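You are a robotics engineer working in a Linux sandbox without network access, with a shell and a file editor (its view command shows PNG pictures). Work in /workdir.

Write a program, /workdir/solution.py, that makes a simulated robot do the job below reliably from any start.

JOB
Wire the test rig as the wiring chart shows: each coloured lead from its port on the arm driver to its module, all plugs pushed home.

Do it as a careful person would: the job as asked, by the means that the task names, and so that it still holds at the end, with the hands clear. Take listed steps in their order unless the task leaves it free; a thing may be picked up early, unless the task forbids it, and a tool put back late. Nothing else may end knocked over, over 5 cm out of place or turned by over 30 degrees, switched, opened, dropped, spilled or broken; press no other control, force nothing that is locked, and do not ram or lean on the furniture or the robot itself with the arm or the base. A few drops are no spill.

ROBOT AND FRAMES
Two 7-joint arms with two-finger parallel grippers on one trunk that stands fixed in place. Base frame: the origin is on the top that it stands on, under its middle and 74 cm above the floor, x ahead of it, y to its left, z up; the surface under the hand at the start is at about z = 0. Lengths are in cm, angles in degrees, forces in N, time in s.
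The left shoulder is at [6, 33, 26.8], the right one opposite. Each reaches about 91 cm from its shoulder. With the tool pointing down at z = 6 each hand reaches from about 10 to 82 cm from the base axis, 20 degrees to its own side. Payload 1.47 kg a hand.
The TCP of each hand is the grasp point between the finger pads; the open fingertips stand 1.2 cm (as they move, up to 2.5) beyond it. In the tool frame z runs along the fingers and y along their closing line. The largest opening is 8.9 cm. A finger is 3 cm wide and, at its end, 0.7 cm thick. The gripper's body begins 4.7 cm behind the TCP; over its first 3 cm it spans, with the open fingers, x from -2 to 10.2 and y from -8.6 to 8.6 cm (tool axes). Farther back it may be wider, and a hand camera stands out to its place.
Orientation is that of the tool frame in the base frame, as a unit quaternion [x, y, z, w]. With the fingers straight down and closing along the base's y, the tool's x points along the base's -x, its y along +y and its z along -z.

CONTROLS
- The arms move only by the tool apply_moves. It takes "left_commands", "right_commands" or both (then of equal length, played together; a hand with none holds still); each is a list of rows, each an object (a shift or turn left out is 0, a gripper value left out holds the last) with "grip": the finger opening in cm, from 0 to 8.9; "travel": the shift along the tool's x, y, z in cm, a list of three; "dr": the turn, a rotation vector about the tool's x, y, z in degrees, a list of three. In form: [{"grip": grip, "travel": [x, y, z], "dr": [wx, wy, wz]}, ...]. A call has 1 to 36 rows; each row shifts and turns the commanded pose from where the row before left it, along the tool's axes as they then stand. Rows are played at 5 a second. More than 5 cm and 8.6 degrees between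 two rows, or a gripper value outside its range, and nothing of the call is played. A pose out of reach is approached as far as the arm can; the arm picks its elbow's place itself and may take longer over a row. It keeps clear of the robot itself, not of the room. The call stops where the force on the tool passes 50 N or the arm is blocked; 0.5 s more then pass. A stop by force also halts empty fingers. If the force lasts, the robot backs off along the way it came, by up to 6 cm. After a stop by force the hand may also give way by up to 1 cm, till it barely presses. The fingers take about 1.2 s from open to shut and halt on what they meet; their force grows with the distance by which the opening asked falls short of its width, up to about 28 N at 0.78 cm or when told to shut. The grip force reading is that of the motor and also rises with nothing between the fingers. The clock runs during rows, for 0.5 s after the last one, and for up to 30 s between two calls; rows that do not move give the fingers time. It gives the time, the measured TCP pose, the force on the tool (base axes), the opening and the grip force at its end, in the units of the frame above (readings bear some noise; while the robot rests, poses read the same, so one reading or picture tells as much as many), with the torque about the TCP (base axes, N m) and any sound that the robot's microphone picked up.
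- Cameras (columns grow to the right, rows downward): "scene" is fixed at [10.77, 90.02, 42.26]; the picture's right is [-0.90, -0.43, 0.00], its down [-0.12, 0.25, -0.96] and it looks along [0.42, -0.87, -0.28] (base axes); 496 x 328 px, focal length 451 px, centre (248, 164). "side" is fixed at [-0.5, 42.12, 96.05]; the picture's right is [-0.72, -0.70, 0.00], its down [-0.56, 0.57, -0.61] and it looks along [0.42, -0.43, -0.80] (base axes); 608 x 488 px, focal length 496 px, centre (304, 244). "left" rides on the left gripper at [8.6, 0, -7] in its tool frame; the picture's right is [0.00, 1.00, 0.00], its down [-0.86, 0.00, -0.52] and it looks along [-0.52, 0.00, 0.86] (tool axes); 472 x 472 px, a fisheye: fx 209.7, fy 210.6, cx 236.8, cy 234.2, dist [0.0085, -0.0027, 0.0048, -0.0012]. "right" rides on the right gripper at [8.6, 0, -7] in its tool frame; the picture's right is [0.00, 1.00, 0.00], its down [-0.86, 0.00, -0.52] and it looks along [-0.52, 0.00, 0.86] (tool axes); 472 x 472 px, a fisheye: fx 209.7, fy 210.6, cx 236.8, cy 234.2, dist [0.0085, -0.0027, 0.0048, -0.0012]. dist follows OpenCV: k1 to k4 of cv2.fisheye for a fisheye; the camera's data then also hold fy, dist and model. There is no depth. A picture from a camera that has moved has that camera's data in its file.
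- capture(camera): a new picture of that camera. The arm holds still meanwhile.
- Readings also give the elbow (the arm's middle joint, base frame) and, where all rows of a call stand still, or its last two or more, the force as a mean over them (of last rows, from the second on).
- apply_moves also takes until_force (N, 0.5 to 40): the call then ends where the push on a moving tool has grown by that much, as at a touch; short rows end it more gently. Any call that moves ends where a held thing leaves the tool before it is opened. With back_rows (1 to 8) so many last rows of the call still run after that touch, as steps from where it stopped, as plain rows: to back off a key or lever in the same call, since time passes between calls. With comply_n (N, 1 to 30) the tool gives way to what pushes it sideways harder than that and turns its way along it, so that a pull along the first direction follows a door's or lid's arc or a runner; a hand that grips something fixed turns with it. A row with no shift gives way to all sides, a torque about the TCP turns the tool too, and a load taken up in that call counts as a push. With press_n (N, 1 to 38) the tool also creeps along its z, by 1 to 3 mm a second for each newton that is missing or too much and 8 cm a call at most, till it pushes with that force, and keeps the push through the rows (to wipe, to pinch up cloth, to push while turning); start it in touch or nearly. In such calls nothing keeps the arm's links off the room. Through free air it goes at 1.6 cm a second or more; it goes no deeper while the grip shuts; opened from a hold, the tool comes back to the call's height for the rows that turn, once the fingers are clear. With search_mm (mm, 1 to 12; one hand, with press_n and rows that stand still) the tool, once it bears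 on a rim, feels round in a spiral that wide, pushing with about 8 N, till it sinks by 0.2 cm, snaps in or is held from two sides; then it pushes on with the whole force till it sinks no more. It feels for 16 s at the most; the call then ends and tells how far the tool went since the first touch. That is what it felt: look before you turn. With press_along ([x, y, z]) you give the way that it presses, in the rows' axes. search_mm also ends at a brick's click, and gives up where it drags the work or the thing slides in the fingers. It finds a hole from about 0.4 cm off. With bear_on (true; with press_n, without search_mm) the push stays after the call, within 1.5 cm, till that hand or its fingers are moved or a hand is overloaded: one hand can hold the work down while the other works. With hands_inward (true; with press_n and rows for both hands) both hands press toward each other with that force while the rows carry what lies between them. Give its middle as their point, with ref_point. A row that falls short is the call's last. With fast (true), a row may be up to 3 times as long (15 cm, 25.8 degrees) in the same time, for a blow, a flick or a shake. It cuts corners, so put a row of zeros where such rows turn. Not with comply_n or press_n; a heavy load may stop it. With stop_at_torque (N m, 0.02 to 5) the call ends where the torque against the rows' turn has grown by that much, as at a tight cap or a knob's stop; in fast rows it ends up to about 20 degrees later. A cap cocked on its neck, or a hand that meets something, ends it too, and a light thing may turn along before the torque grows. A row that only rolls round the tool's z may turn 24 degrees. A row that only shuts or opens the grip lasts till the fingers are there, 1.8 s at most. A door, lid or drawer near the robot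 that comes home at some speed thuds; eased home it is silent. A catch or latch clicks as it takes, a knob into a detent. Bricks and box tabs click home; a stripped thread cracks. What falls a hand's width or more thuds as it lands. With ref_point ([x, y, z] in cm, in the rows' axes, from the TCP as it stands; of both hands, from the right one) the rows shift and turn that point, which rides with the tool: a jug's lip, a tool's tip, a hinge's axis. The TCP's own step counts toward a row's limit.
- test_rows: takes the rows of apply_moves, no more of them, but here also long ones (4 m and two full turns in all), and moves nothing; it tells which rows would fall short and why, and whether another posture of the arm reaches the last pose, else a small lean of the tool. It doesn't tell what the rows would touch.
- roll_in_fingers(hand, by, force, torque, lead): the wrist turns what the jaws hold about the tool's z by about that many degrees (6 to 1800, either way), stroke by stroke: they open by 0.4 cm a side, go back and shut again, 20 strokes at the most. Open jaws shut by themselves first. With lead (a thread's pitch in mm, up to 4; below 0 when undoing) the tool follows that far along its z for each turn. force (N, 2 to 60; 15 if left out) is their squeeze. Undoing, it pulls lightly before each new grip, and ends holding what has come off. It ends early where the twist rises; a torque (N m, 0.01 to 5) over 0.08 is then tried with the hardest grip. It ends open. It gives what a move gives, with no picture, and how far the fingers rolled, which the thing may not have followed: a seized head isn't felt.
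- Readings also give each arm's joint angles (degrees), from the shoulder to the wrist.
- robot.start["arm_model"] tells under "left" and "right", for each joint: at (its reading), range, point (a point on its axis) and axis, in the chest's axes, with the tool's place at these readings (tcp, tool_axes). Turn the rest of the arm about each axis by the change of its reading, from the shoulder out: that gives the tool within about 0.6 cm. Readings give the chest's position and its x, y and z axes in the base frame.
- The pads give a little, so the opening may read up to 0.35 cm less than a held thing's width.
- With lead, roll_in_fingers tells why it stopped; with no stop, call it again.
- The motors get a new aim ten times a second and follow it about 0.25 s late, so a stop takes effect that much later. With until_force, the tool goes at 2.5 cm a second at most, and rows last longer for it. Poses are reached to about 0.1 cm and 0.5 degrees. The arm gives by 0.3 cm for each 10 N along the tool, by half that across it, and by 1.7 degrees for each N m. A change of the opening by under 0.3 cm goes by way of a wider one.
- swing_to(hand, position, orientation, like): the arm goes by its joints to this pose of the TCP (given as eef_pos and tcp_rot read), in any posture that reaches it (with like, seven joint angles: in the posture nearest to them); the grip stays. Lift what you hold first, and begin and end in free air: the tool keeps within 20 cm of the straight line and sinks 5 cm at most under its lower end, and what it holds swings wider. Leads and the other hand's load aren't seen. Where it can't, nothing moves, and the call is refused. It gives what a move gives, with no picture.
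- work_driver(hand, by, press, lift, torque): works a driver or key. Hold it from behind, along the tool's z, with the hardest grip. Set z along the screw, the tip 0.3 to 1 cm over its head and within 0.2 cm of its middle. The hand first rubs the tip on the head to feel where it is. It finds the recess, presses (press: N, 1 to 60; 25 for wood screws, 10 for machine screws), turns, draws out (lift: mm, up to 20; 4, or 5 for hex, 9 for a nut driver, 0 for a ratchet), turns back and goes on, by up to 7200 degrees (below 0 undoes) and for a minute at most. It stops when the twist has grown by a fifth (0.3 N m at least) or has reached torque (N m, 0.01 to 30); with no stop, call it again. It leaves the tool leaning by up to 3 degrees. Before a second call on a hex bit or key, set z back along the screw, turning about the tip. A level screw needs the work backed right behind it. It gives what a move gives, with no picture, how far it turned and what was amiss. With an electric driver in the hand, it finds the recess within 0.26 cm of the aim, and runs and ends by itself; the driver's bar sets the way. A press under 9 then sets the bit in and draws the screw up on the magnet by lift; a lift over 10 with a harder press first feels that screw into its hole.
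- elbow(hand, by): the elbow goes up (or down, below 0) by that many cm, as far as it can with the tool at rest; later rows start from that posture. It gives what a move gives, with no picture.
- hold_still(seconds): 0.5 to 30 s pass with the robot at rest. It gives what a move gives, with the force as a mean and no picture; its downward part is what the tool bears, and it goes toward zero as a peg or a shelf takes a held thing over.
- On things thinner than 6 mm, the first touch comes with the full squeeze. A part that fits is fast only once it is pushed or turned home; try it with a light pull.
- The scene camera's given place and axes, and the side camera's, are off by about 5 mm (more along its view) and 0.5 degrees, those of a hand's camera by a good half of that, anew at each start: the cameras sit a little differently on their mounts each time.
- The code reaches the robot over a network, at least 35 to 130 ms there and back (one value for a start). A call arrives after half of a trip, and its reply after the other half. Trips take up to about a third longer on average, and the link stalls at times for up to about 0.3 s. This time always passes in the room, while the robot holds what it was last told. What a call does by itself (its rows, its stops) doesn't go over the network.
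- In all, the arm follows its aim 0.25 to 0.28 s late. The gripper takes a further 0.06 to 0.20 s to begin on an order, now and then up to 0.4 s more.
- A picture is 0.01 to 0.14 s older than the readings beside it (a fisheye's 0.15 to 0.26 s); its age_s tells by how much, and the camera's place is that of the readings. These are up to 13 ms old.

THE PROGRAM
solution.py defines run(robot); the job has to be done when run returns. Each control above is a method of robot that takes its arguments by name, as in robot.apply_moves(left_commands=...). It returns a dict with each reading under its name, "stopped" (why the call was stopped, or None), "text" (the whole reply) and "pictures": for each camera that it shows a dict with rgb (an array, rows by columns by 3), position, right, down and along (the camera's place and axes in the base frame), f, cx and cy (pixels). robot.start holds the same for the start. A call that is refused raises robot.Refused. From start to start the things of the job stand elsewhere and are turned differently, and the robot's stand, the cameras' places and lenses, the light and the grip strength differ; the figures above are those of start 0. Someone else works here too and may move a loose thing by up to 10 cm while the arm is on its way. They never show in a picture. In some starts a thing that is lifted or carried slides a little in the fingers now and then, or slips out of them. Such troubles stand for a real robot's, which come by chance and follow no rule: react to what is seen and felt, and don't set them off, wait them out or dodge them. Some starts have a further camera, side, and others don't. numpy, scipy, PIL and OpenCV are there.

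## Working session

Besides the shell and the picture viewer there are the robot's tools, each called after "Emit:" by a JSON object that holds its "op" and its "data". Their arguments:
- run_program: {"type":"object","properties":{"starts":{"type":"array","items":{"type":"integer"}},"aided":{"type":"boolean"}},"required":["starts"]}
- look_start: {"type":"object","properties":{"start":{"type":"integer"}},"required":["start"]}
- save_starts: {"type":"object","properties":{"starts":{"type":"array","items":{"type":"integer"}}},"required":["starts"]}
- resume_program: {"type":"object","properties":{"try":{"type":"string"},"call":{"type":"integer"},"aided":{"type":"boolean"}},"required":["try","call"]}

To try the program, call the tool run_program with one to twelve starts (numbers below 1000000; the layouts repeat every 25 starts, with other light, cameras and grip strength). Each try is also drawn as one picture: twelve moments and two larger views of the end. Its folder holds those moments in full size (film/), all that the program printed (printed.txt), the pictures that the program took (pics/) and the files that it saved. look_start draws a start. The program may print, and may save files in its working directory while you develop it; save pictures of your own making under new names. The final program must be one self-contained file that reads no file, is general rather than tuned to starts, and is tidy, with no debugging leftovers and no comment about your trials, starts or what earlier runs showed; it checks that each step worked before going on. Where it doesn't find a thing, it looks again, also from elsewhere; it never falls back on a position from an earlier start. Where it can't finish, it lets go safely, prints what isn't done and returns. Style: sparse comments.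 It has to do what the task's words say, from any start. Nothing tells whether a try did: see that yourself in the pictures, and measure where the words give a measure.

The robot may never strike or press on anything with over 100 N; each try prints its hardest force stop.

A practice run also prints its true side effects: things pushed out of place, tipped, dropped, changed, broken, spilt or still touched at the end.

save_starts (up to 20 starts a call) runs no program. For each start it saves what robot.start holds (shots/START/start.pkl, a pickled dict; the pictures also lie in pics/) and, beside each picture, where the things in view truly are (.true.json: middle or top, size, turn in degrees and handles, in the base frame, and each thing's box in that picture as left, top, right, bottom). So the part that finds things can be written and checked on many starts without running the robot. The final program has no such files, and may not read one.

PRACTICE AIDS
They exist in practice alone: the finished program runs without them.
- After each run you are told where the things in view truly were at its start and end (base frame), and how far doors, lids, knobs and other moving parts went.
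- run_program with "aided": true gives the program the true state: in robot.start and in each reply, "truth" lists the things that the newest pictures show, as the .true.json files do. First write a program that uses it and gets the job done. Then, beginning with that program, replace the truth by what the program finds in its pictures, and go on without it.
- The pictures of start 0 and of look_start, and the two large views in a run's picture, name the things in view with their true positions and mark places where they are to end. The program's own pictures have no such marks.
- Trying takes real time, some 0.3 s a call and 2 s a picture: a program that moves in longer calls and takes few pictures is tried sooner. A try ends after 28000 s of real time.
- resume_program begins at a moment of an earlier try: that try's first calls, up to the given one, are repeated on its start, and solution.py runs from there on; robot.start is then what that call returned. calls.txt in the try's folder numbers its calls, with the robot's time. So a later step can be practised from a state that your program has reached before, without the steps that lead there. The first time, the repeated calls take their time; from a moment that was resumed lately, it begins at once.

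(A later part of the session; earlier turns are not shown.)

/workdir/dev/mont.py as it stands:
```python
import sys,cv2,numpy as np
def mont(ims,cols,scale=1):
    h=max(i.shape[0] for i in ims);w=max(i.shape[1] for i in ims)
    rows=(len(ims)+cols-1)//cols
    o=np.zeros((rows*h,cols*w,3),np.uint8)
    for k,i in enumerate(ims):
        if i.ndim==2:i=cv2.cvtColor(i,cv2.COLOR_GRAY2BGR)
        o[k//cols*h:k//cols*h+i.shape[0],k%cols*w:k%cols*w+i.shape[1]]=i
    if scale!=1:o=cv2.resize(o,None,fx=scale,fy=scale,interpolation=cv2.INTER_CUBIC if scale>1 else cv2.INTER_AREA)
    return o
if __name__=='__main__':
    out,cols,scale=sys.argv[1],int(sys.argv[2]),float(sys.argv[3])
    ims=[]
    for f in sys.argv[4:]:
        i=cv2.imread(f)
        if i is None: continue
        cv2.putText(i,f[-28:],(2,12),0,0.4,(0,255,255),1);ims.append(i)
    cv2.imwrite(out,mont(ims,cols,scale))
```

```bash
cd /workdir; sed 's/the force on the tool changed by as much as was asked; the commanded pose now lies on the row.s line, as far along as the tool got/UF/' $(ls -d runs/* | tail -1)/printed.txt | cut -c1-330 | head -60
```

```text
 left [34.95 30.34 35.03  0.    0.  ] [  80.  -59.  -40.  126.  -34.  104. -133.] [5.26, 56.35, 45.56] 
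 right [37.92 -9.8  37.22  0.    0.  ] [  47.  -16.   -9.  109.   -2.   86. -142.] [4.6, -35.59, 56.2] 
park right [ 27.9  -50.08  30.03   0.     0.  ] [  45.  -74.  -42.  134.  -43.  108. -165.] [-10.62, -54.58, 38.71] [360.0, -50.0]
 left [38.07 12.09 27.03  0.    0.  ] [ 100.  -35.  -54.  127.  -29.   78. -121.] [12.42, 46.35, 52.4] [90.0, -320.0]
[42.28  6.84  0.  ] 0.0 0.7573806047439575
 left [36.27 26.74  8.92  0.13 14.93] [  68.  -49.  -66.  166.  -73.   48. -117.] [2.69, 54.05, 47.72] [60.0, -360.0]
 left [35.13 14.88 10.04 29.8   0.06] [100. -30. -70. 150. -39.  49. -88.] [12.84, 45.16, 53.18] [100.0, -290.0]
 left [ 35.37   2.87  10.03 -29.91   0.08] [ 142.  -33.  -93.  134.  -44.   52. -132.] [22.02, 39.06, 51.41] [50.0, -330.0]
      # 18.6 left ['left hand out of reach, approached as far as the arm can: row 5 (row 5: joint 1 at its end (1 is at the shoulder); short by 0.7 cm and 1.0 degrees)'] [ 36.27 -12.51   9.13  -1.2   14.03] [175. -72. -91. 111. -88.  86. -75.]
 left [ 36.27 -12.51   9.13  -1.2   14.03] [175. -72. -91. 111. -88.  86. -75.] [34.14, 30.13, 35.73] [100.0, -250.0]
rig [42.46  6.9   0.  ] -0.01679501270251543 [19] [ 0.21  0.15 -0.36 -0.04 -0.11  0.03]
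      # 21.6 left ['left hand out of reach, approached as far as the arm can: row 4 (row 4: joint 1 at its end (1 is at the shoulder); short by 3.5 cm and 3.0 degrees)'] [ 36.4  -12.62  21.54  -0.8    2.98] [175. -50. -93.  98. -53.  82. -91.]
park left [35.87 -8.46 21.79 -0.9   3.21] [164. -48. -86. 107. -52.  81. -91.] [28.37, 33.68, 46.48] [90.0, -280.0]
swing left [33.99 40.   29.94 -0.11  0.  ] [  32.  -47.  -32.  137.  -22.   86. -169.] [-8.3, 45.1, 50.39] 
swing right [ 33.93 -40.06  29.96   0.     0.23] [  32.  -47.  -32.  137.  -23.   86. -169.] [-8.39, -44.9, 49.87] 
 left [34.48 16.82 19.95 -0.11 -0.11] [  50.  -28.  -19.  146.  -10.   60. -142.] [1.52, 41.08, 54.96] [80.0, -360.0]
(-6, -25, 9, 0, 0) left [ 36.73 -18.16   9.14   0.11  -0.  ] [  65.   33.   -7.   95.    5.   52. -124.] [15.41, 14.95, 48.77] [80.0, -330.0]
(-6, 25, 9, 0, 0) left [36.23 32.    8.97  0.    0.  ] [  33.  -21.  -34.  161.  -19.   39. -164.] [1.74, 39.02, 55.62] [40.0, -360.0]
      # 36.6 left ["left hand out of reach, approached as far as the arm can: row 4 (row 4: the arm would meet the robot's body; short by 0.9 cm and 0.0 degrees)"] [23.55 32.01  8.96  0.11  0.34] [  31.  -71.  -43.  181.  -43.   70. -148.]
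(-20, 25, 9, 0, 0) left [23.55 32.01  8.96  0.11  0.34] [  31.  -71.  -43.  181.  -43.   70. -148.] [-14.43, 49.83, 40.08] [0.0, -320.0]
      # 37.4 left ["left hand out of reach, approached as far as the arm can: row 1 (row 1: the arm would meet the robot's body; short by 0.1 cm and 6.0 degrees)"] [23.55 32.02  8.96  0.57  0.23] [  32.  -70.  -42.  181.  -43.   70. -147.]
(-20, 25, 9, 60, 0) left [23.55 32.02  8.96  0.57  0.23] [  32.  -70.  -42.  181.  -43.   70. -147.] [-14.53, 49.73, 40.31] [0.0, -320.0]
      # 38.2 left ["left hand out of reach, approached as far as the arm can: row 1 (row 1: the arm would meet the robot's body; short by 0.1 cm and 6.0 degrees)"] [23.54 32.01  8.95 -0.34  0.23] [  32.  -70.  -43.  181.  -43.   70. -148.]
(-20, 25, 9, -60, 0) left [23.54 32.01  8.95 -0.34  0.23] [  32.  -70.  -43.  181.  -43.   70. -148.] [-14.46, 49.66, 40.25] [0.0, -320.0]
(-20, 0, 9, -90, 0) left [ 22.45   6.92   9.03 -89.84  -0.  ] [ 123.  -41.  -69.  156.  -50.   53. -175.] [19.95, 45.31, 50.2] [10.0, -360.0]
(-20, 0, 9, 90, 0) left [22.37  6.8   9.   90.    0.08] [ 94. -21. -39. 159. -21.  39. -17.] [9.81, 39.58, 55.63] [190.0, -210.0]
(-8, 10, 16, 0, 0) left [34.48 17.01 15.96 -0.23  0.  ] [  94.  -47.  -60.  148.  -43.   67. -116.] [12.18, 52.19, 48.54] [70.0, -330.0]
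  inhand [ 1.93 -0.05 -2.18] 0.0 0.0 [0.94] 1.61
  inhand [ 1.88 -0.05 -2.15] -0.0 -1.2 [0.93] 1.61
spot None [233.53 317.64]
TRY 0 0 0
 aligned [-1.43 -0.02  0.01]
      # 69.0 left ['heard: snap'] [40.58 13.89  6.15  0.   -0.46] [ 126.  -34.  -98.  140.  -49.   48. -115.]
 pushed [ 0.03  0.06 -0.05] [-10.7   2.4   2.4]
  inhand [ 1.86 -0.06 -2.14] 0.0 2.5 [0.94] 1.61
      # 75.8 left ['heard: pop'] [39.76 13.87  6.1   0.11  0.23] [ 124.  -34.  -96.  142.  -50.   46. -114.]
[[ 0.03  0.03  0.03  0.02 -0.02 -0.16 -0.76 -0.84 -1.11 -1.41 -1.58 -1.79]
 [-9.3  -4.4   0.    3.9   8.1   8.   -0.1   0.   -0.4  -0.1   0.2  -0.1 ]]
TRY 0.12 0 0
 aligned [-1.38  0.13 -0.06]
      # 87.0 left ['heard: snap'] [40.62 13.91  6.2  -0.23 -1.15] [ 125.  -35.  -98.  140.  -49.   48. -116.]
 pushed [ 0.04  0.06 -0.02] [-11.   -1.4   2.4]
  inhand [ 1.88 -0.07 -2.13] 0.0 2.0 [0.94] 1.61
      # 90.1 left ['heard: pop'] [38.73 13.98  6.19  0.46  1.03] [ 121.  -33.  -93.  145.  -51.   45. -112.]
TRY 0 0.12 0
 aligned [-1.38  0.    0.05]
      # 96.1 left ['heard: snap'] [40.65 13.9   6.21  0.12 -0.57] [ 126.  -34.  -98.  140.  -49.   48. -115.]
 pushed [0.1  0.07 0.01] [-10.1   1.6  -0.2]
  inhand [ 1.84 -0.08 -2.18] 0.0 1.8 [0.94] 1.61
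      # 99.4 left ['heard: pop'] [38.6  13.75  6.32  0.12  0.46] [ 121.  -33.  -93.  144.  -50.   46. -113.]
TRY 0 -0.12 0
 aligned [-1.44  0.04 -0.2 ]
      # 104.2 left ["stopped in row 5 (left hand): UF"] [39.69 13.89  6.13  0.11  0.  ] [ 124.  -34.  -96.  142.  -50.   47. -114.]
 pushed [-0.84  0.06 -0.05] [0.3 1.7 2.4]
  inhand [ 1.88 -0.06 -2.17] 0.0 2.1 [0.94] 1.61
TRY -0.2 0 0
 aligned [-1.38 -0.21  0.01]
      # 112.4 left ["stopped in row 8 (left hand): UF"] [39.88 13.84  6.13  0.34 -0.11] [ 124.  -34.  -96.  142.  -50.   47. -114.]
 pushed [-0.66  0.01 -0.05] [-2.9  5.5  4.6]
  inhand [ 1.82 -0.04 -2.15] 0.0 2.0 [0.94] 1.61
```

```bash
cd /workdir && ls -la . src dev runs && cat src/a_core.py src/b_rig.py
```

```text
.:
total 64
drwxr-xr-x  9 agent agent  4096 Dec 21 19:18 .
drwxr-xr-x 22 root  root   4096 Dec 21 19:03 ..
drwxr-xr-x  2 agent agent  4096 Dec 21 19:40 dev
drwxr-xr-x  2 agent agent  4096 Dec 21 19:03 pics
drwxr-xr-x  9 agent agent  4096 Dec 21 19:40 runs
drwxr-xr-x 27 agent agent  4096 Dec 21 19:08 shots
-rw-r--r--  1 agent agent 25709 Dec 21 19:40 solution.py
drwxr-xr-x  2 agent agent  4096 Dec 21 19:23 src
drwxr-xr-x  3 agent agent  4096 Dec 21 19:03 start0
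drwxr-xr-x  2 agent agent  4096 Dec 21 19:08 v

dev:
total 44
drwxr-xr-x 2 agent agent 4096 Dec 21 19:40 .
drwxr-xr-x 9 agent agent 4096 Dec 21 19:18 ..
-rw-r--r-- 1 agent agent 1740 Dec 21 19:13 ba0.py
-rw-r--r-- 1 agent agent 1777 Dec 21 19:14 base.py
-rw-r--r-- 1 agent agent 1215 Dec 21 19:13 cam.py
-rw-r--r-- 1 agent agent 4003 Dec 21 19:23 exp1.py
-rw-r--r-- 1 agent agent 3262 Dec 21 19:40 exp2.py
-rw-r--r-- 1 agent agent  900 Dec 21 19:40 hook.py
-rw-r--r-- 1 agent agent  484 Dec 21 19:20 lib.py
-rw-r--r-- 1 agent agent  787 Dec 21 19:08 mont.py
-rw-r--r-- 1 agent agent  380 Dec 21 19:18 t_rig.py

runs:
total 36
drwxr-xr-x 9 agent agent 4096 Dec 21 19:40 .
drwxr-xr-x 9 agent agent 4096 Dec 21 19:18 ..
drwxr-xr-x 4 agent agent 4096 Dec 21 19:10 003_start0
drwxr-xr-x 4 agent agent 4096 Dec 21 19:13 004_start0
drwxr-xr-x 4 agent agent 4096 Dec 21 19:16 005_start0
drwxr-xr-x 4 agent agent 4096 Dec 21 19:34 006_start11
drwxr-xr-x 4 agent agent 4096 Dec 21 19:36 006_start2
drwxr-xr-x 4 agent agent 4096 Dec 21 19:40 007_start11
drwxr-xr-x 4 agent agent 4096 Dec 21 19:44 008_start11

src:
total 36
drwxr-xr-x 2 agent agent 4096 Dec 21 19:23 .
drwxr-xr-x 9 agent agent 4096 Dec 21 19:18 ..
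-rw-r--r-- 1 agent agent 6612 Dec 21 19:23 a_core.py
-rw-r--r-- 1 agent agent 4543 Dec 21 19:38 b_rig.py
-rw-r--r-- 1 agent agent 7513 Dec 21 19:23 c_plug.py
-rw-r--r-- 1 agent agent 2879 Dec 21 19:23 e_hand.py
"""Wire the test rig: read the chart, then put each lead's plugs into their sockets."""
import itertools
from functools import cached_property

import cv2
import numpy as np
from scipy import ndimage as ndi
from scipy.optimize import least_squares, minimize
from scipy.spatial.transform import Rotation as Rot

# Rig frame: origin on the table under the middle of the driver's face, x into the face, y to the left.
SOCKETS = np.array([24.5, 15.5, 6.9, 2.3, -2.3, -6.9, -15.5, -24.5])
PORTS, MODULES = (2, 3, 4, 5), (0, 1, 6, 7)
SOCKET_Z, BOX_TOP, RIG_HALF = 4.0, 7.0, 29.0

# Plug frame: origin in the middle of the body's front face, x along the pin.
BODY, HALF, RELIEF, PIN, WIRE = 3.0, 0.8, 1.1, 0.9, 0.2
HUES = {'red': 0, 'yellow': 50, 'green': 140, 'blue': 220}
UP = np.array([0., 0., 1.])


def wrap(a):
    return (a + 180) % 360 - 180


def turn(yaw, pitch=0., roll=0.):
    """Heading, nose-up pitch and roll as a matrix."""
    y, p, r = np.radians([yaw, -pitch, roll])
    cy, sy, cp, sp, cr, sr = np.cos(y), np.sin(y), np.cos(p), np.sin(p), np.cos(r), np.sin(r)
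    return np.array([[cy * cp, cy * sp * sr - sy * cr, cy * sp * cr + sy * sr],
                     [sy * cp, sy * sp * sr + cy * cr, sy * sp * cr - cy * sr],
                     [-sp, cp * sr, cp * cr]])


class Frame:
    def __init__(self, origin=(0, 0, 0), axes=np.eye(3)):
        self.o, self.A = np.array(origin, float), np.array(axes, float)

    def out(self, p):
        return np.asarray(p, float) @ self.A.T + self.o

    def into(self, p):
        return (np.asarray(p, float) - self.o) @ self.A

    def __mul__(self, other):
        return Frame(self.out(other.o), self.A @ other.A)

    def inv(self):
        return Frame(self.into([0, 0, 0]), self.A.T)

    @property
    def yaw(self):
        return np.degrees(np.arctan2(self.A[1, 0], self.A[0, 0]))

    @property
    def pitch(self):
        return np.degrees(np.arcsin(np.clip(self.A[2, 0], -1, 1)))


def flat(x, y, yaw, z=0.):
    return Frame([x, y, z], turn(yaw))


def grid(xs, ys, z):
    x, y = np.meshgrid(xs, ys, indexing='ij')
    return np.stack([x, y, np.full(x.shape, float(z))], -1)


def peak(m):
    """Row, column (to a fraction of a cell) and height of a map's highest point."""
    i, j = np.unravel_index(np.argmax(m), m.shape)

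    def shift(v):
        return 0.5 * (v[0] - v[2]) / min(v[0] - 2 * v[1] + v[2], -1e-9) if len(v) == 3 else 0.
    return i + shift(m[max(i - 1, 0):i + 2, j]), j + shift(m[i, max(j - 1, 0):j + 2]), float(m[i, j])


class View:
    """A hand camera's picture; mount is that camera's error on its mount, shared by all its views."""

    def __init__(self, picture, mount, opening=8.9):
        self.rgb = np.ascontiguousarray(picture['rgb'], np.uint8)
        self.gray = cv2.cvtColor(self.rgb, cv2.COLOR_RGB2GRAY).astype(np.float32)
        self.given = Frame(picture['position'], np.array([picture[k] for k in ('right', 'down', 'along')]).T)
        self.f = np.array([picture['f'], picture.get('fy', picture['f'])])
        self.c = np.array([picture['cx'], picture['cy']])
        self.k = np.array(picture['dist'])
        self.mount, self.opening = mount, opening

    def pose(self, mount=None):
        e = self.mount if mount is None else mount
        return self.given * Frame(e[:3], Rot.from_rotvec(e[3:], degrees=True).as_matrix())

    def stretch(self, angle):
        t, k = angle * angle, self.k
        return 1 + t * (k[0] + t * (k[1] + t * (k[2] + t * k[3])))

    def pixel(self, p, pose=None):
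        q = (pose or self.pose()).into(p)
        r = np.hypot(q[..., 0], q[..., 1]) + 1e-9
        angle = np.minimum(np.arctan2(r, q[..., 2]), 1.5)
        return q[..., :2] * (angle * self.stretch(angle) / r)[..., None] * self.f + self.c

    def ray(self, uv):
        m = (np.asarray(uv, float) - self.c) / self.f
        d = np.hypot(m[..., 0], m[..., 1]) + 1e-9
        angle = d
        for _ in range(5):
            angle = d / self.stretch(angle)
        return np.concatenate([m * (np.sin(angle) / d)[..., None], np.cos(angle)[..., None]], -1) @ self.pose().A.T

    def on_level(self, uv, z):
        o, d = self.pose().o, self.ray(uv)
        return o + d * ((z - o[2]) / np.minimum(d[..., 2], -1e-3))[..., None]

    def sample(self, p, image=None, how=cv2.INTER_LINEAR):
        uv = self.pixel(p).astype(np.float32)
        return cv2.remap(self.gray if image is None else image, uv[..., 0], uv[..., 1], how)

    @cached_property
    def clear(self):
        """Pixels inside the lens's circle that the hand's own parts don't hide."""
        h, w = self.gray.shape
        mask = cv2.circle(np.zeros((h, w), np.uint8), (w // 2, h // 2), w // 2 - 5, 1, -1)
        camera = Frame([-8.6, 0, 7], [[0, 0.856, 0.517], [1, 0, 0], [0, 0.517, -0.856]])
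        gap, tip = self.opening / 2 - 0.4, 1.7 if self.opening > 8 else 2.9
        parts = [((-1.9, 1.9), (gap, gap + 1.6), (-tip, 3)), ((-1.9, 1.9), (gap, gap + 2.6), (2.2 - tip, 3)),
                 ((-2.3, 2.3), (gap, gap + 4), (3.6 - tip, 4.5)), ((-2.3, 2.3), (0, 9), (5 - tip, 5)),
                 ((-2.5, 2.5), (0, 9), (3.9, 9))]
        for part, side in itertools.product(parts, (1, -1)):
            corners = np.array(list(itertools.product(*[np.linspace(*p, 4) for p in part]))) * [1, side, 1]
            cv2.fillConvexPoly(mask, cv2.convexHull(self.pixel(corners, camera).round().astype(np.int32)), 0)
        mask[int(self.pixel([-2.5, 0, 3.9], camera)[1]):] = 0
        return mask

    def shows(self, p):
        u, v = np.moveaxis(np.clip(self.pixel(p).round().astype(int), 0, len(self.clear) - 1), -1, 0)
        return self.clear[v, u] > 0

    @cached_property
    def colours(self):
        """For each lead's colour, the share of each pixel that it covers."""
        rgb = self.rgb.astype(np.float32)
        lit = rgb[(self.clear > 0) & (self.gray > np.median(self.gray[self.clear > 0]))]
        white = np.median(lit, 0)
        rgb = rgb / white
        hue, saturation, _ = cv2.split(cv2.cvtColor(rgb, cv2.COLOR_RGB2HSV))
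        chroma = rgb.max(-1) - rgb.min(-1)
        shares = {}
        for name, wanted in HUES.items():
            alike = abs(wrap(hue - wanted)) < (12 if name == 'yellow' else 25)
            core = (alike & (saturation > 0.28) & (chroma > 0.13)).astype(np.uint8)
            near = cv2.dilate(core, np.ones((3, 3), np.uint8)) * (abs(wrap(hue - wanted)) < 45)
            level = cv2.dilate(chroma * core, np.ones((5, 5), np.uint8))
            shares[name] = (near * np.clip((chroma / np.maximum(level, 0.1) - 0.5) * 2 + 0.5, 0, 1)).astype(np.float32)
        return shares


def detail(image, res, blur):
    image = np.log(image + 25)
    return cv2.GaussianBlur(image, (0, 0), blur / res) - cv2.GaussianBlur(image, (0, 0), 1 / res)


def driver_pattern(res):
    """The driver's lid from above, rows along the rig's x and columns along its y, with a margin."""
    fine = 0.025
    xs, ys = np.arange(0, 8.6, fine), np.arange(-11.6, 11.6, fine)
    lid = np.full((len(xs), len(ys)), 120, np.uint8)
    lid[np.ix_(xs < 7.2, abs(ys) < 9.7)] = 40
    words = [('ARM DRIVER', 5.5, 0, 1.25, 10.8)] + [(str(n + 1), 1.15, SOCKETS[s], 1.35, 0.95) for n, s in enumerate(PORTS)]
    for text, x, y, high, wide in words:
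        ink = cv2.putText(np.zeros((90, 600), np.uint8), text, (10, 70), cv2.FONT_HERSHEY_SIMPLEX, 2, 220, 7)
        u, v, w, h = cv2.boundingRect(ink)
        ink = cv2.resize(ink[v:v + h, u:u + w], (round(wide / fine), round(high / fine)))[::-1, ::-1]
        i, j = round((x - high / 2) / fine), round((y - wide / 2 - ys[0]) / fine)
        spot = lid[i:i + ink.shape[0], j:j + ink.shape[1]]
        np.maximum(spot, ink, out=spot)
    lid = detail(lid.astype(np.float32), fine, 0.3)
    step = round(res / fine)
    return np.ascontiguousarray(lid[::step, ::step]), ys[0]


def find_rig(view):
    """Rough pose of the rig from the driver's lid, and the quality of the match."""
    def match(around, yaws, res, reach_x, reach_y):
        pattern, y0 = driver_pattern(res)
        xs, ys = np.arange(-reach_x, reach_x + 8.6, res), np.arange(y0 - reach_y, reach_y - y0, res)
        found = []
        for yaw in yaws:
            frame = around * flat(0, 0, yaw)
            top = detail(view.sample(frame.out(grid(xs, ys, BOX_TOP))), res, 0.25)
            i, j, score = peak(cv2.matchTemplate(top, pattern, cv2.TM_CCOEFF_NORMED))
            found.append((frame * flat(i * res - reach_x, j * res - reach_y, 0), score))
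        return max(found, key=lambda f: f[1])

    eye = view.pose().o
    rough, _ = match(flat(eye[0] + 15, eye[1], 0), np.arange(-36, 37, 3), 0.3, 24, 33)
    return match(rough, np.arange(-3, 3.1, 0.5), 0.1, 1, 1)


def socket_at(s, out=0.):
    return np.array([-out, SOCKETS[s], SOCKET_Z])


def face_patch(view, rig, middle, wide, high, res):
    """The rig's face around a point as seen from straight ahead."""
    u, v = np.meshgrid(np.arange(-wide, wide + res / 2, res), np.arange(-high, high + res / 2, res))
    return view.sample(rig.out(middle + np.stack([0 * u, -u, -v], -1)), how=cv2.INTER_CUBIC)


def spot_socket(view, rig, s, reach):
    """Pixel of an empty socket near where it should be: a bright rim on the driver, a dark dot on a module."""
    res = 0.04
    eye = rig.into(view.pose().o) - socket_at(s)
    if abs(eye[1]) > -1.3 * eye[0] or not view.shows(rig.out(socket_at(s))):
        return None
    r = np.hypot(*np.meshgrid(*[np.arange(-0.64, 0.65, res)] * 2))
    pattern = np.exp(-((r - 0.36) / 0.09) ** 2) if s in PORTS else 1 / (1 + np.exp((0.31 - r) / 0.04))
    patch = face_patch(view, rig, socket_at(s), reach + 0.64, reach + 0.64, res)
    scores = cv2.matchTemplate(patch, pattern.astype(np.float32), cv2.TM_CCOEFF_NORMED)
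    i, j, score = peak(scores)
    off = (np.array([j, i]) - (len(scores) - 1) / 2) * res
    if score < (0.6 if s in PORTS else 0.82) or abs(off).max() > reach - res:
        return None
    return view.pixel(rig.out(socket_at(s) - [0, *off]))


def adjust(rig, views, mounts, reach):
    """Fit the rig's pose and the cameras' mount errors (in place) to the sockets seen."""
    seen = []
    for view in views:
        spots = {s: uv for s in range(len(SOCKETS)) if (uv := spot_socket(view, rig, s, reach)) is not None}
        if spots:
            k = [m is view.mount for m in mounts].index(True)
            seen.append((view, k, np.array([socket_at(s) for s in spots]), np.array(list(spots.values()))))
    if not seen:
        return rig, [0] * len(mounts)

    def misses(x):
        frame = flat(*x[:3])
        return [v.pixel(frame.out(p), v.pose(x[3 + 6 * k:9 + 6 * k])) - uv for v, k, p, uv in seen]

    def residual(x):
        return np.concatenate([m.ravel() for m in misses(x)] + [x[3:] * 0.4])

    x = np.concatenate([[*rig.o[:2], rig.yaw], *mounts])
    for scale in (2, 0.3):
        x = least_squares(residual, x, loss='cauchy', f_scale=scale).x
    good = [0] * len(mounts)
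    for (_, k, _, _), m in zip(seen, misses(x)):
        good[k] += int((np.hypot(*m.T) < 0.7).sum())
    for k, mount in enumerate(mounts):
        mount[:] = x[3 + 6 * k:9 + 6 * k]
    return flat(*x[:3]), good
```

```bash
cd /workdir && cat src/c_plug.py src/e_hand.py dev/lib.py dev/hook.py
```

```text
def plug_parts():
    """Corner points of the plug's convex parts: body, strain relief, start of the wire."""
    r = 0.29
    rounds = [np.array(d) / np.linalg.norm(d) for d in itertools.product((0, 1), repeat=3) if any(d)]
    body = [c * ([BODY / 2 - r, HALF - r, HALF - r] + r * d) - [BODY / 2, 0, 0]
            for c in np.array(list(itertools.product((-1, 1), repeat=3))) for d in rounds]
    a = np.linspace(0, 2 * np.pi, 10, endpoint=False)

    def ring(x, radius):
        return np.c_[np.full(len(a), x), radius * np.cos(a), radius * np.sin(a)]
    end = -BODY - RELIEF
    return [np.array(body), np.r_[ring(-BODY, 0.49), ring(end, 0.26)], np.r_[ring(end, WIRE), ring(end - 0.8, WIRE)]]


PARTS = plug_parts()


def outline_distance(view, pose, plug, pixels, parts=PARTS):
    """How far pixels lie outside the plug's silhouette (below 0 inside)."""
    best = np.inf
    for part in parts:
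        uv = view.pixel(plug.out(part), pose)
        hull = uv[cv2.convexHull(uv.astype(np.float32), returnPoints=False)[:, 0]]
        edge = np.roll(hull, -1, 0) - hull
        normal = np.c_[edge[:, 1], -edge[:, 0]] / np.maximum(np.hypot(*edge.T), 1e-9)[:, None]
        best = np.minimum(best, (normal @ pixels.T - (hull * normal).sum(1)[:, None]).max(0))
    return best


def plug_window(view, colour, plug, margin, held):
    """Usable pixels on and around the plug, with their share of its colour."""
    uv = view.pixel(plug.out(np.concatenate(PARTS[:2])))
    lo, hi = np.maximum(uv.min(0) - margin, 0).astype(int), np.minimum(uv.max(0) + margin + 1, len(view.gray)).astype(int)
    pixels = grid(np.arange(lo[0], hi[0]), np.arange(lo[1], hi[1]), 0)[..., :2].reshape(-1, 2)
    u, v = pixels.astype(int).T
    usable = outline_distance(view, view.pose(), plug, pixels, PARTS[:2]) < margin
    usable &= sum(view.colours[c][v, u] for c in HUES if c != colour) < 0.3
    if not held:
        usable &= view.clear[v, u] > 0
    return pixels[usable], view.colours[colour][v, u][usable]


def fit_plug(views, colour, guess, spread, margins=(6, 3), held=False):
    """Fit the plug's silhouette, starting at guess.

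    spread: how far x, y, z, yaw, pitch and roll may be expected to differ from it (0: fixed).
    Gives the pose and the overlap of model and picture (0 to 1) in each view that shows the plug.
    """
    spread = np.array(spread, float)
    free, x, windows = spread > 0, np.zeros(6), []

    def place(step):
        x[free] = step * spread[free]
        return guess * flat(-BODY / 2, 0, 0) * Frame(x[:3], turn(*x[3:])) * flat(BODY / 2, 0, 0)

    def drawn(step, soft):
        plug = place(step)
        return [np.clip(0.5 - (outline_distance(v, pose, plug, px) + 0.18) / soft, 0, 1) for v, pose, px, _ in windows]

    step = np.zeros(free.sum())
    for margin in margins:
        plug = place(step)
        windows = [(v, v.pose(), *plug_window(v, colour, plug, margin, held)) for v in views
                   if held or v.shows(plug.out(PARTS[0])).mean() > 0.9]
        windows = [w for w in windows if len(w[2]) > 30]
        if not windows:
            return plug, []
        seen = np.concatenate([w[3] for w in windows])
        if free.any():
            step = least_squares(lambda s: np.r_[np.concatenate(drawn(s - 10, margin / 2.2)) - seen, (s - 10) * 0.5], step + 10,
                                 loss='soft_l1', f_scale=0.3, diff_step=1e-3, max_nfev=12, ftol=1e-3).x - 10
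    overlap = [np.minimum(m, w[3]).sum() / max(np.maximum(m, w[3]).sum(), 1) for m, w in zip(drawn(step, 1.3), windows)]
    return place(step), overlap


class Plug:
    def __init__(self, colour, pose, quality):
        self.colour, self.pose, self.quality = colour, pose, quality
        self.socket = None


class Bench:
    """What lies before the rig, carved out of several views; all in the rig's frame."""
    RES = 0.25
    XS, YS, ZS = np.arange(-36, 0, RES), np.arange(-42, 42.1, RES), np.r_[0.2, np.arange(0.5, 7, 0.3)]

    def __init__(self, views, rig):
        self.views, self.rig = views, rig
        self.filled = {c: np.zeros((len(self.XS), len(self.YS), len(self.ZS)), bool) for c in HUES}
        labels = [self.label(v) for v in views]
        for k, z in enumerate(self.ZS):
            level = rig.out(grid(self.XS, self.YS, z))
            seen = np.array([v.sample(level, image, cv2.INTER_NEAREST) for v, image in zip(views, labels)])
            solid = (seen != 1).all(0)
            for n, c in enumerate(HUES):
                votes = (seen == n + 2).sum(0)
                self.filled[c][..., k] = solid & (votes >= 2) & (2 * votes >= (seen > 0).sum(0))
        self.points = {c: self.where(*np.nonzero(m)) for c, m in self.filled.items()}
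        self.plugs = [p for c in HUES for p in self.find_plugs(c)]

    @staticmethod
    def label(view):
        """0 where hidden, 1 on the background, from 2 on the leads' colours."""
        shares = np.array([cv2.GaussianBlur(view.colours[c], (3, 3), 0.7) for c in HUES])
        return (np.where(shares.sum(0) > 0.25, shares.argmax(0) + 2, 1) * view.clear).astype(np.uint8)

    def where(self, i, j, k):
        return np.c_[self.XS[i], self.YS[j], self.ZS[k]]

    def find_plugs(self, colour):
        found = []
        for s in range(len(SOCKETS)):
            home = Frame(socket_at(s))
            near = home.into(self.points[colour])
            if (abs(near - [-BODY / 2, 0, 0]) < [BODY / 2, HALF, HALF]).all(1).sum() > 200:
                pose, overlap = fit_plug(self.views, colour, self.rig * home, (0.5, 0, 0, 0, 0, 0))
                if overlap and np.median(overlap) > 0.7:
                    found.append(Plug(colour, self.rig.inv() * pose, np.median(overlap)))
                    found[-1].socket = s
        solid = np.pad(self.filled[colour], 1)
        thick = ndi.distance_transform_edt(solid, (self.RES, self.RES, 0.3))[1:-1, 1:-1, 1:-1]
        blobs, count = ndi.label(thick > 0.55, np.ones((3, 3, 3)))
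        for n in range(1, count + 1):
            core = self.where(*np.nonzero(blobs == n))
            for _ in range(3):
                for plug in found:
                    core = core[~(abs(plug.pose.into(core) - [-2, 0, 0]) < [2.6, 1.2, 1.8]).all(1)]
                if not 12 < len(core) < 1500:
                    break
                plug = self.fit_loose(colour, core)
                if plug is None:
                    break
                found.append(plug)
        return sorted(found, key=lambda p: (p.socket is None, -p.quality))[:2]

    def fit_loose(self, colour, core):
        end = core[np.argmax(np.linalg.norm(core - core.mean(0), axis=1))]
        if np.linalg.norm(end - core.mean(0)) > 2.2:
            core = core[np.linalg.norm(core - end, axis=1) < 2.6]
        middle = core.mean(0)
        along = np.linalg.svd((core - middle)[:, :2], full_matrices=False)[2][0]
        yaw = np.degrees(np.arctan2(along[1], along[0]))
        best = None
        for turns in ((0, 180), (60, 120, 240, 300)):
            for by in turns:
                guess = self.rig * flat(*middle[:2], yaw + by, max(HALF, middle[2] - 0.3)) * flat(BODY / 2, 0, 0)
                pose, overlap = fit_plug(self.views, colour, guess, (0.5, 0.5, 0.15, 15, 3, 3))
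                if len(overlap) > 1 and (best is None or np.median(overlap) > best.quality):
                    best = Plug(colour, self.rig.inv() * pose, np.median(overlap))
            if best and best.quality > 0.8:
                break
        return best if best and best.quality > 0.65 else None


FLIP = np.diag([-1., 1., -1.])
TIPS = 2.47  # how far the nearly shut fingertips stand beyond the TCP


class Hand:
    """One arm. Its pose is x, y, z, yaw, pitch, with the fingers straight down and the camera behind at 0, 0."""

    def __init__(self, robot, name):
        self.robot, self.name = robot, name
        self.side = 1 if name == 'left' else -1
        self.mount = np.zeros(6)
        self.yaw = 0.
        self.sounds = ''
        self.read(robot.start)

    def read(self, reply):
        axes = Rot.from_quat(reply[self.name + '_tcp_rot']).as_matrix() @ FLIP
        self.frame = Frame(reply[self.name + '_eef_pos'], axes)
        self.yaw += wrap(self.frame.yaw - self.yaw)
        self.force = np.array(reply.get(self.name + '_mean force', reply[self.name + '_contact_force']))
        self.width = reply[self.name + '_width']
        self.sounds += ''.join(line for line in reply['text'].splitlines() if line.startswith('heard'))
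        self.stopped = reply['stopped']

    @property
    def pose(self):
        return np.array([*self.frame.o, self.yaw, self.frame.pitch])

    def rows(self, poses, step=4.5):
        """Rows that lead from the measured pose through poses, each with the yaw that it ends at."""
        rows, last, frame = [], self.pose, self.frame
        for pose in map(np.array, poses):
            change = pose - last
            n = int(np.ceil(max(np.linalg.norm(change[:3]) / step, np.hypot(*change[3:]) / 7, 1e-6)))
            for k in range(1, n + 1):
                p = last + change * k / n
                to = Frame(p[:3], turn(*p[3:]))
                d = frame.inv() * to
                rows.append({'travel': (FLIP @ d.o).tolist(),
                             'dr': (FLIP @ Rot.from_matrix(d.A).as_rotvec(degrees=True)).tolist()})
                frame = to
            last = pose
        return rows

    def play(self, rows, **options):
        for i in range(0, len(rows), 18):
            self.read(self.robot.apply_moves(**{self.name + '_commands': rows[i:i + 18]}, **options))
            if self.stopped:
                return False
        return True

    def move(self, *poses, step=4.5, grip=None, **options):
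        rows = self.rows(poses, step)
        if grip is not None:
            rows[0]['grip'] = grip
        return self.play(rows, **options)

    def settle(self, pose, within=0.04):
        for _ in range(3):
            miss = np.array(pose) - self.pose
            if np.linalg.norm(miss[:3]) < within and abs(miss[3:]).max() < 0.6 or not self.move(pose):
                break

    def grip(self, opening):
        self.play([{'grip': opening}])

    def rest(self, seconds=0.5):
        self.read(self.robot.hold_still(seconds=seconds))

    def look(self):
        self.rest()
        return View(self.robot.capture(camera=self.name)['pictures'][self.name], self.mount, self.width)
import glob,pickle,sys,time,json
sys.path.insert(0,'dev')
exec(''.join(open(f).read() for f in sorted(glob.glob('src/[a-y]_*.py'))))
from mont import mont
np.set_printoptions(precision=3,suppress=True,linewidth=160)
def tint(v):
    o=np.zeros(v.rgb.shape,np.float32)
    for n,c in zip(HUES,[(0,0,255),(0,255,255),(0,255,0),(255,100,0)]): o+=v.colours[n][...,None]*c
    o[v.clear==0]=o[v.clear==0]*0.5+v.rgb[v.clear==0][...,::-1]*0.3+40
    return np.clip(o,0,255).astype(np.uint8)

import pickle,time,sys
np.set_printoptions(precision=2,suppress=True,linewidth=200)
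LOG=[];TAG=[''];T0=time.time()
def look(self):
    self.rest()
    r=self.robot.capture(camera=self.name)
    LOG.append(dict(pic=r['pictures'][self.name],hand=self.name,width=self.width,pose=self.pose,frame=(self.frame.o,self.frame.A),tag=TAG[0] or sys._getframe(1).f_code.co_name,truth=r.get('truth'),mount=self.mount.copy(),clock=self.reply['clock']))
    return View(r['pictures'][self.name],self.mount,self.width)
Hand.look=look
_read=Hand.read
def read(self,reply):
    _read(self,reply);self.reply=reply
    ex=[l for l in reply['text'].splitlines() if not l.startswith(('left_','right_','clock','chest','left joints','right joints','stops so far')) and l.strip()]
    if ex: print('      #',reply['clock'],self.name,[e[:170] for e in ex],self.pose,np.round(reply[self.name+'_joint angles']))
Hand.read=read
```

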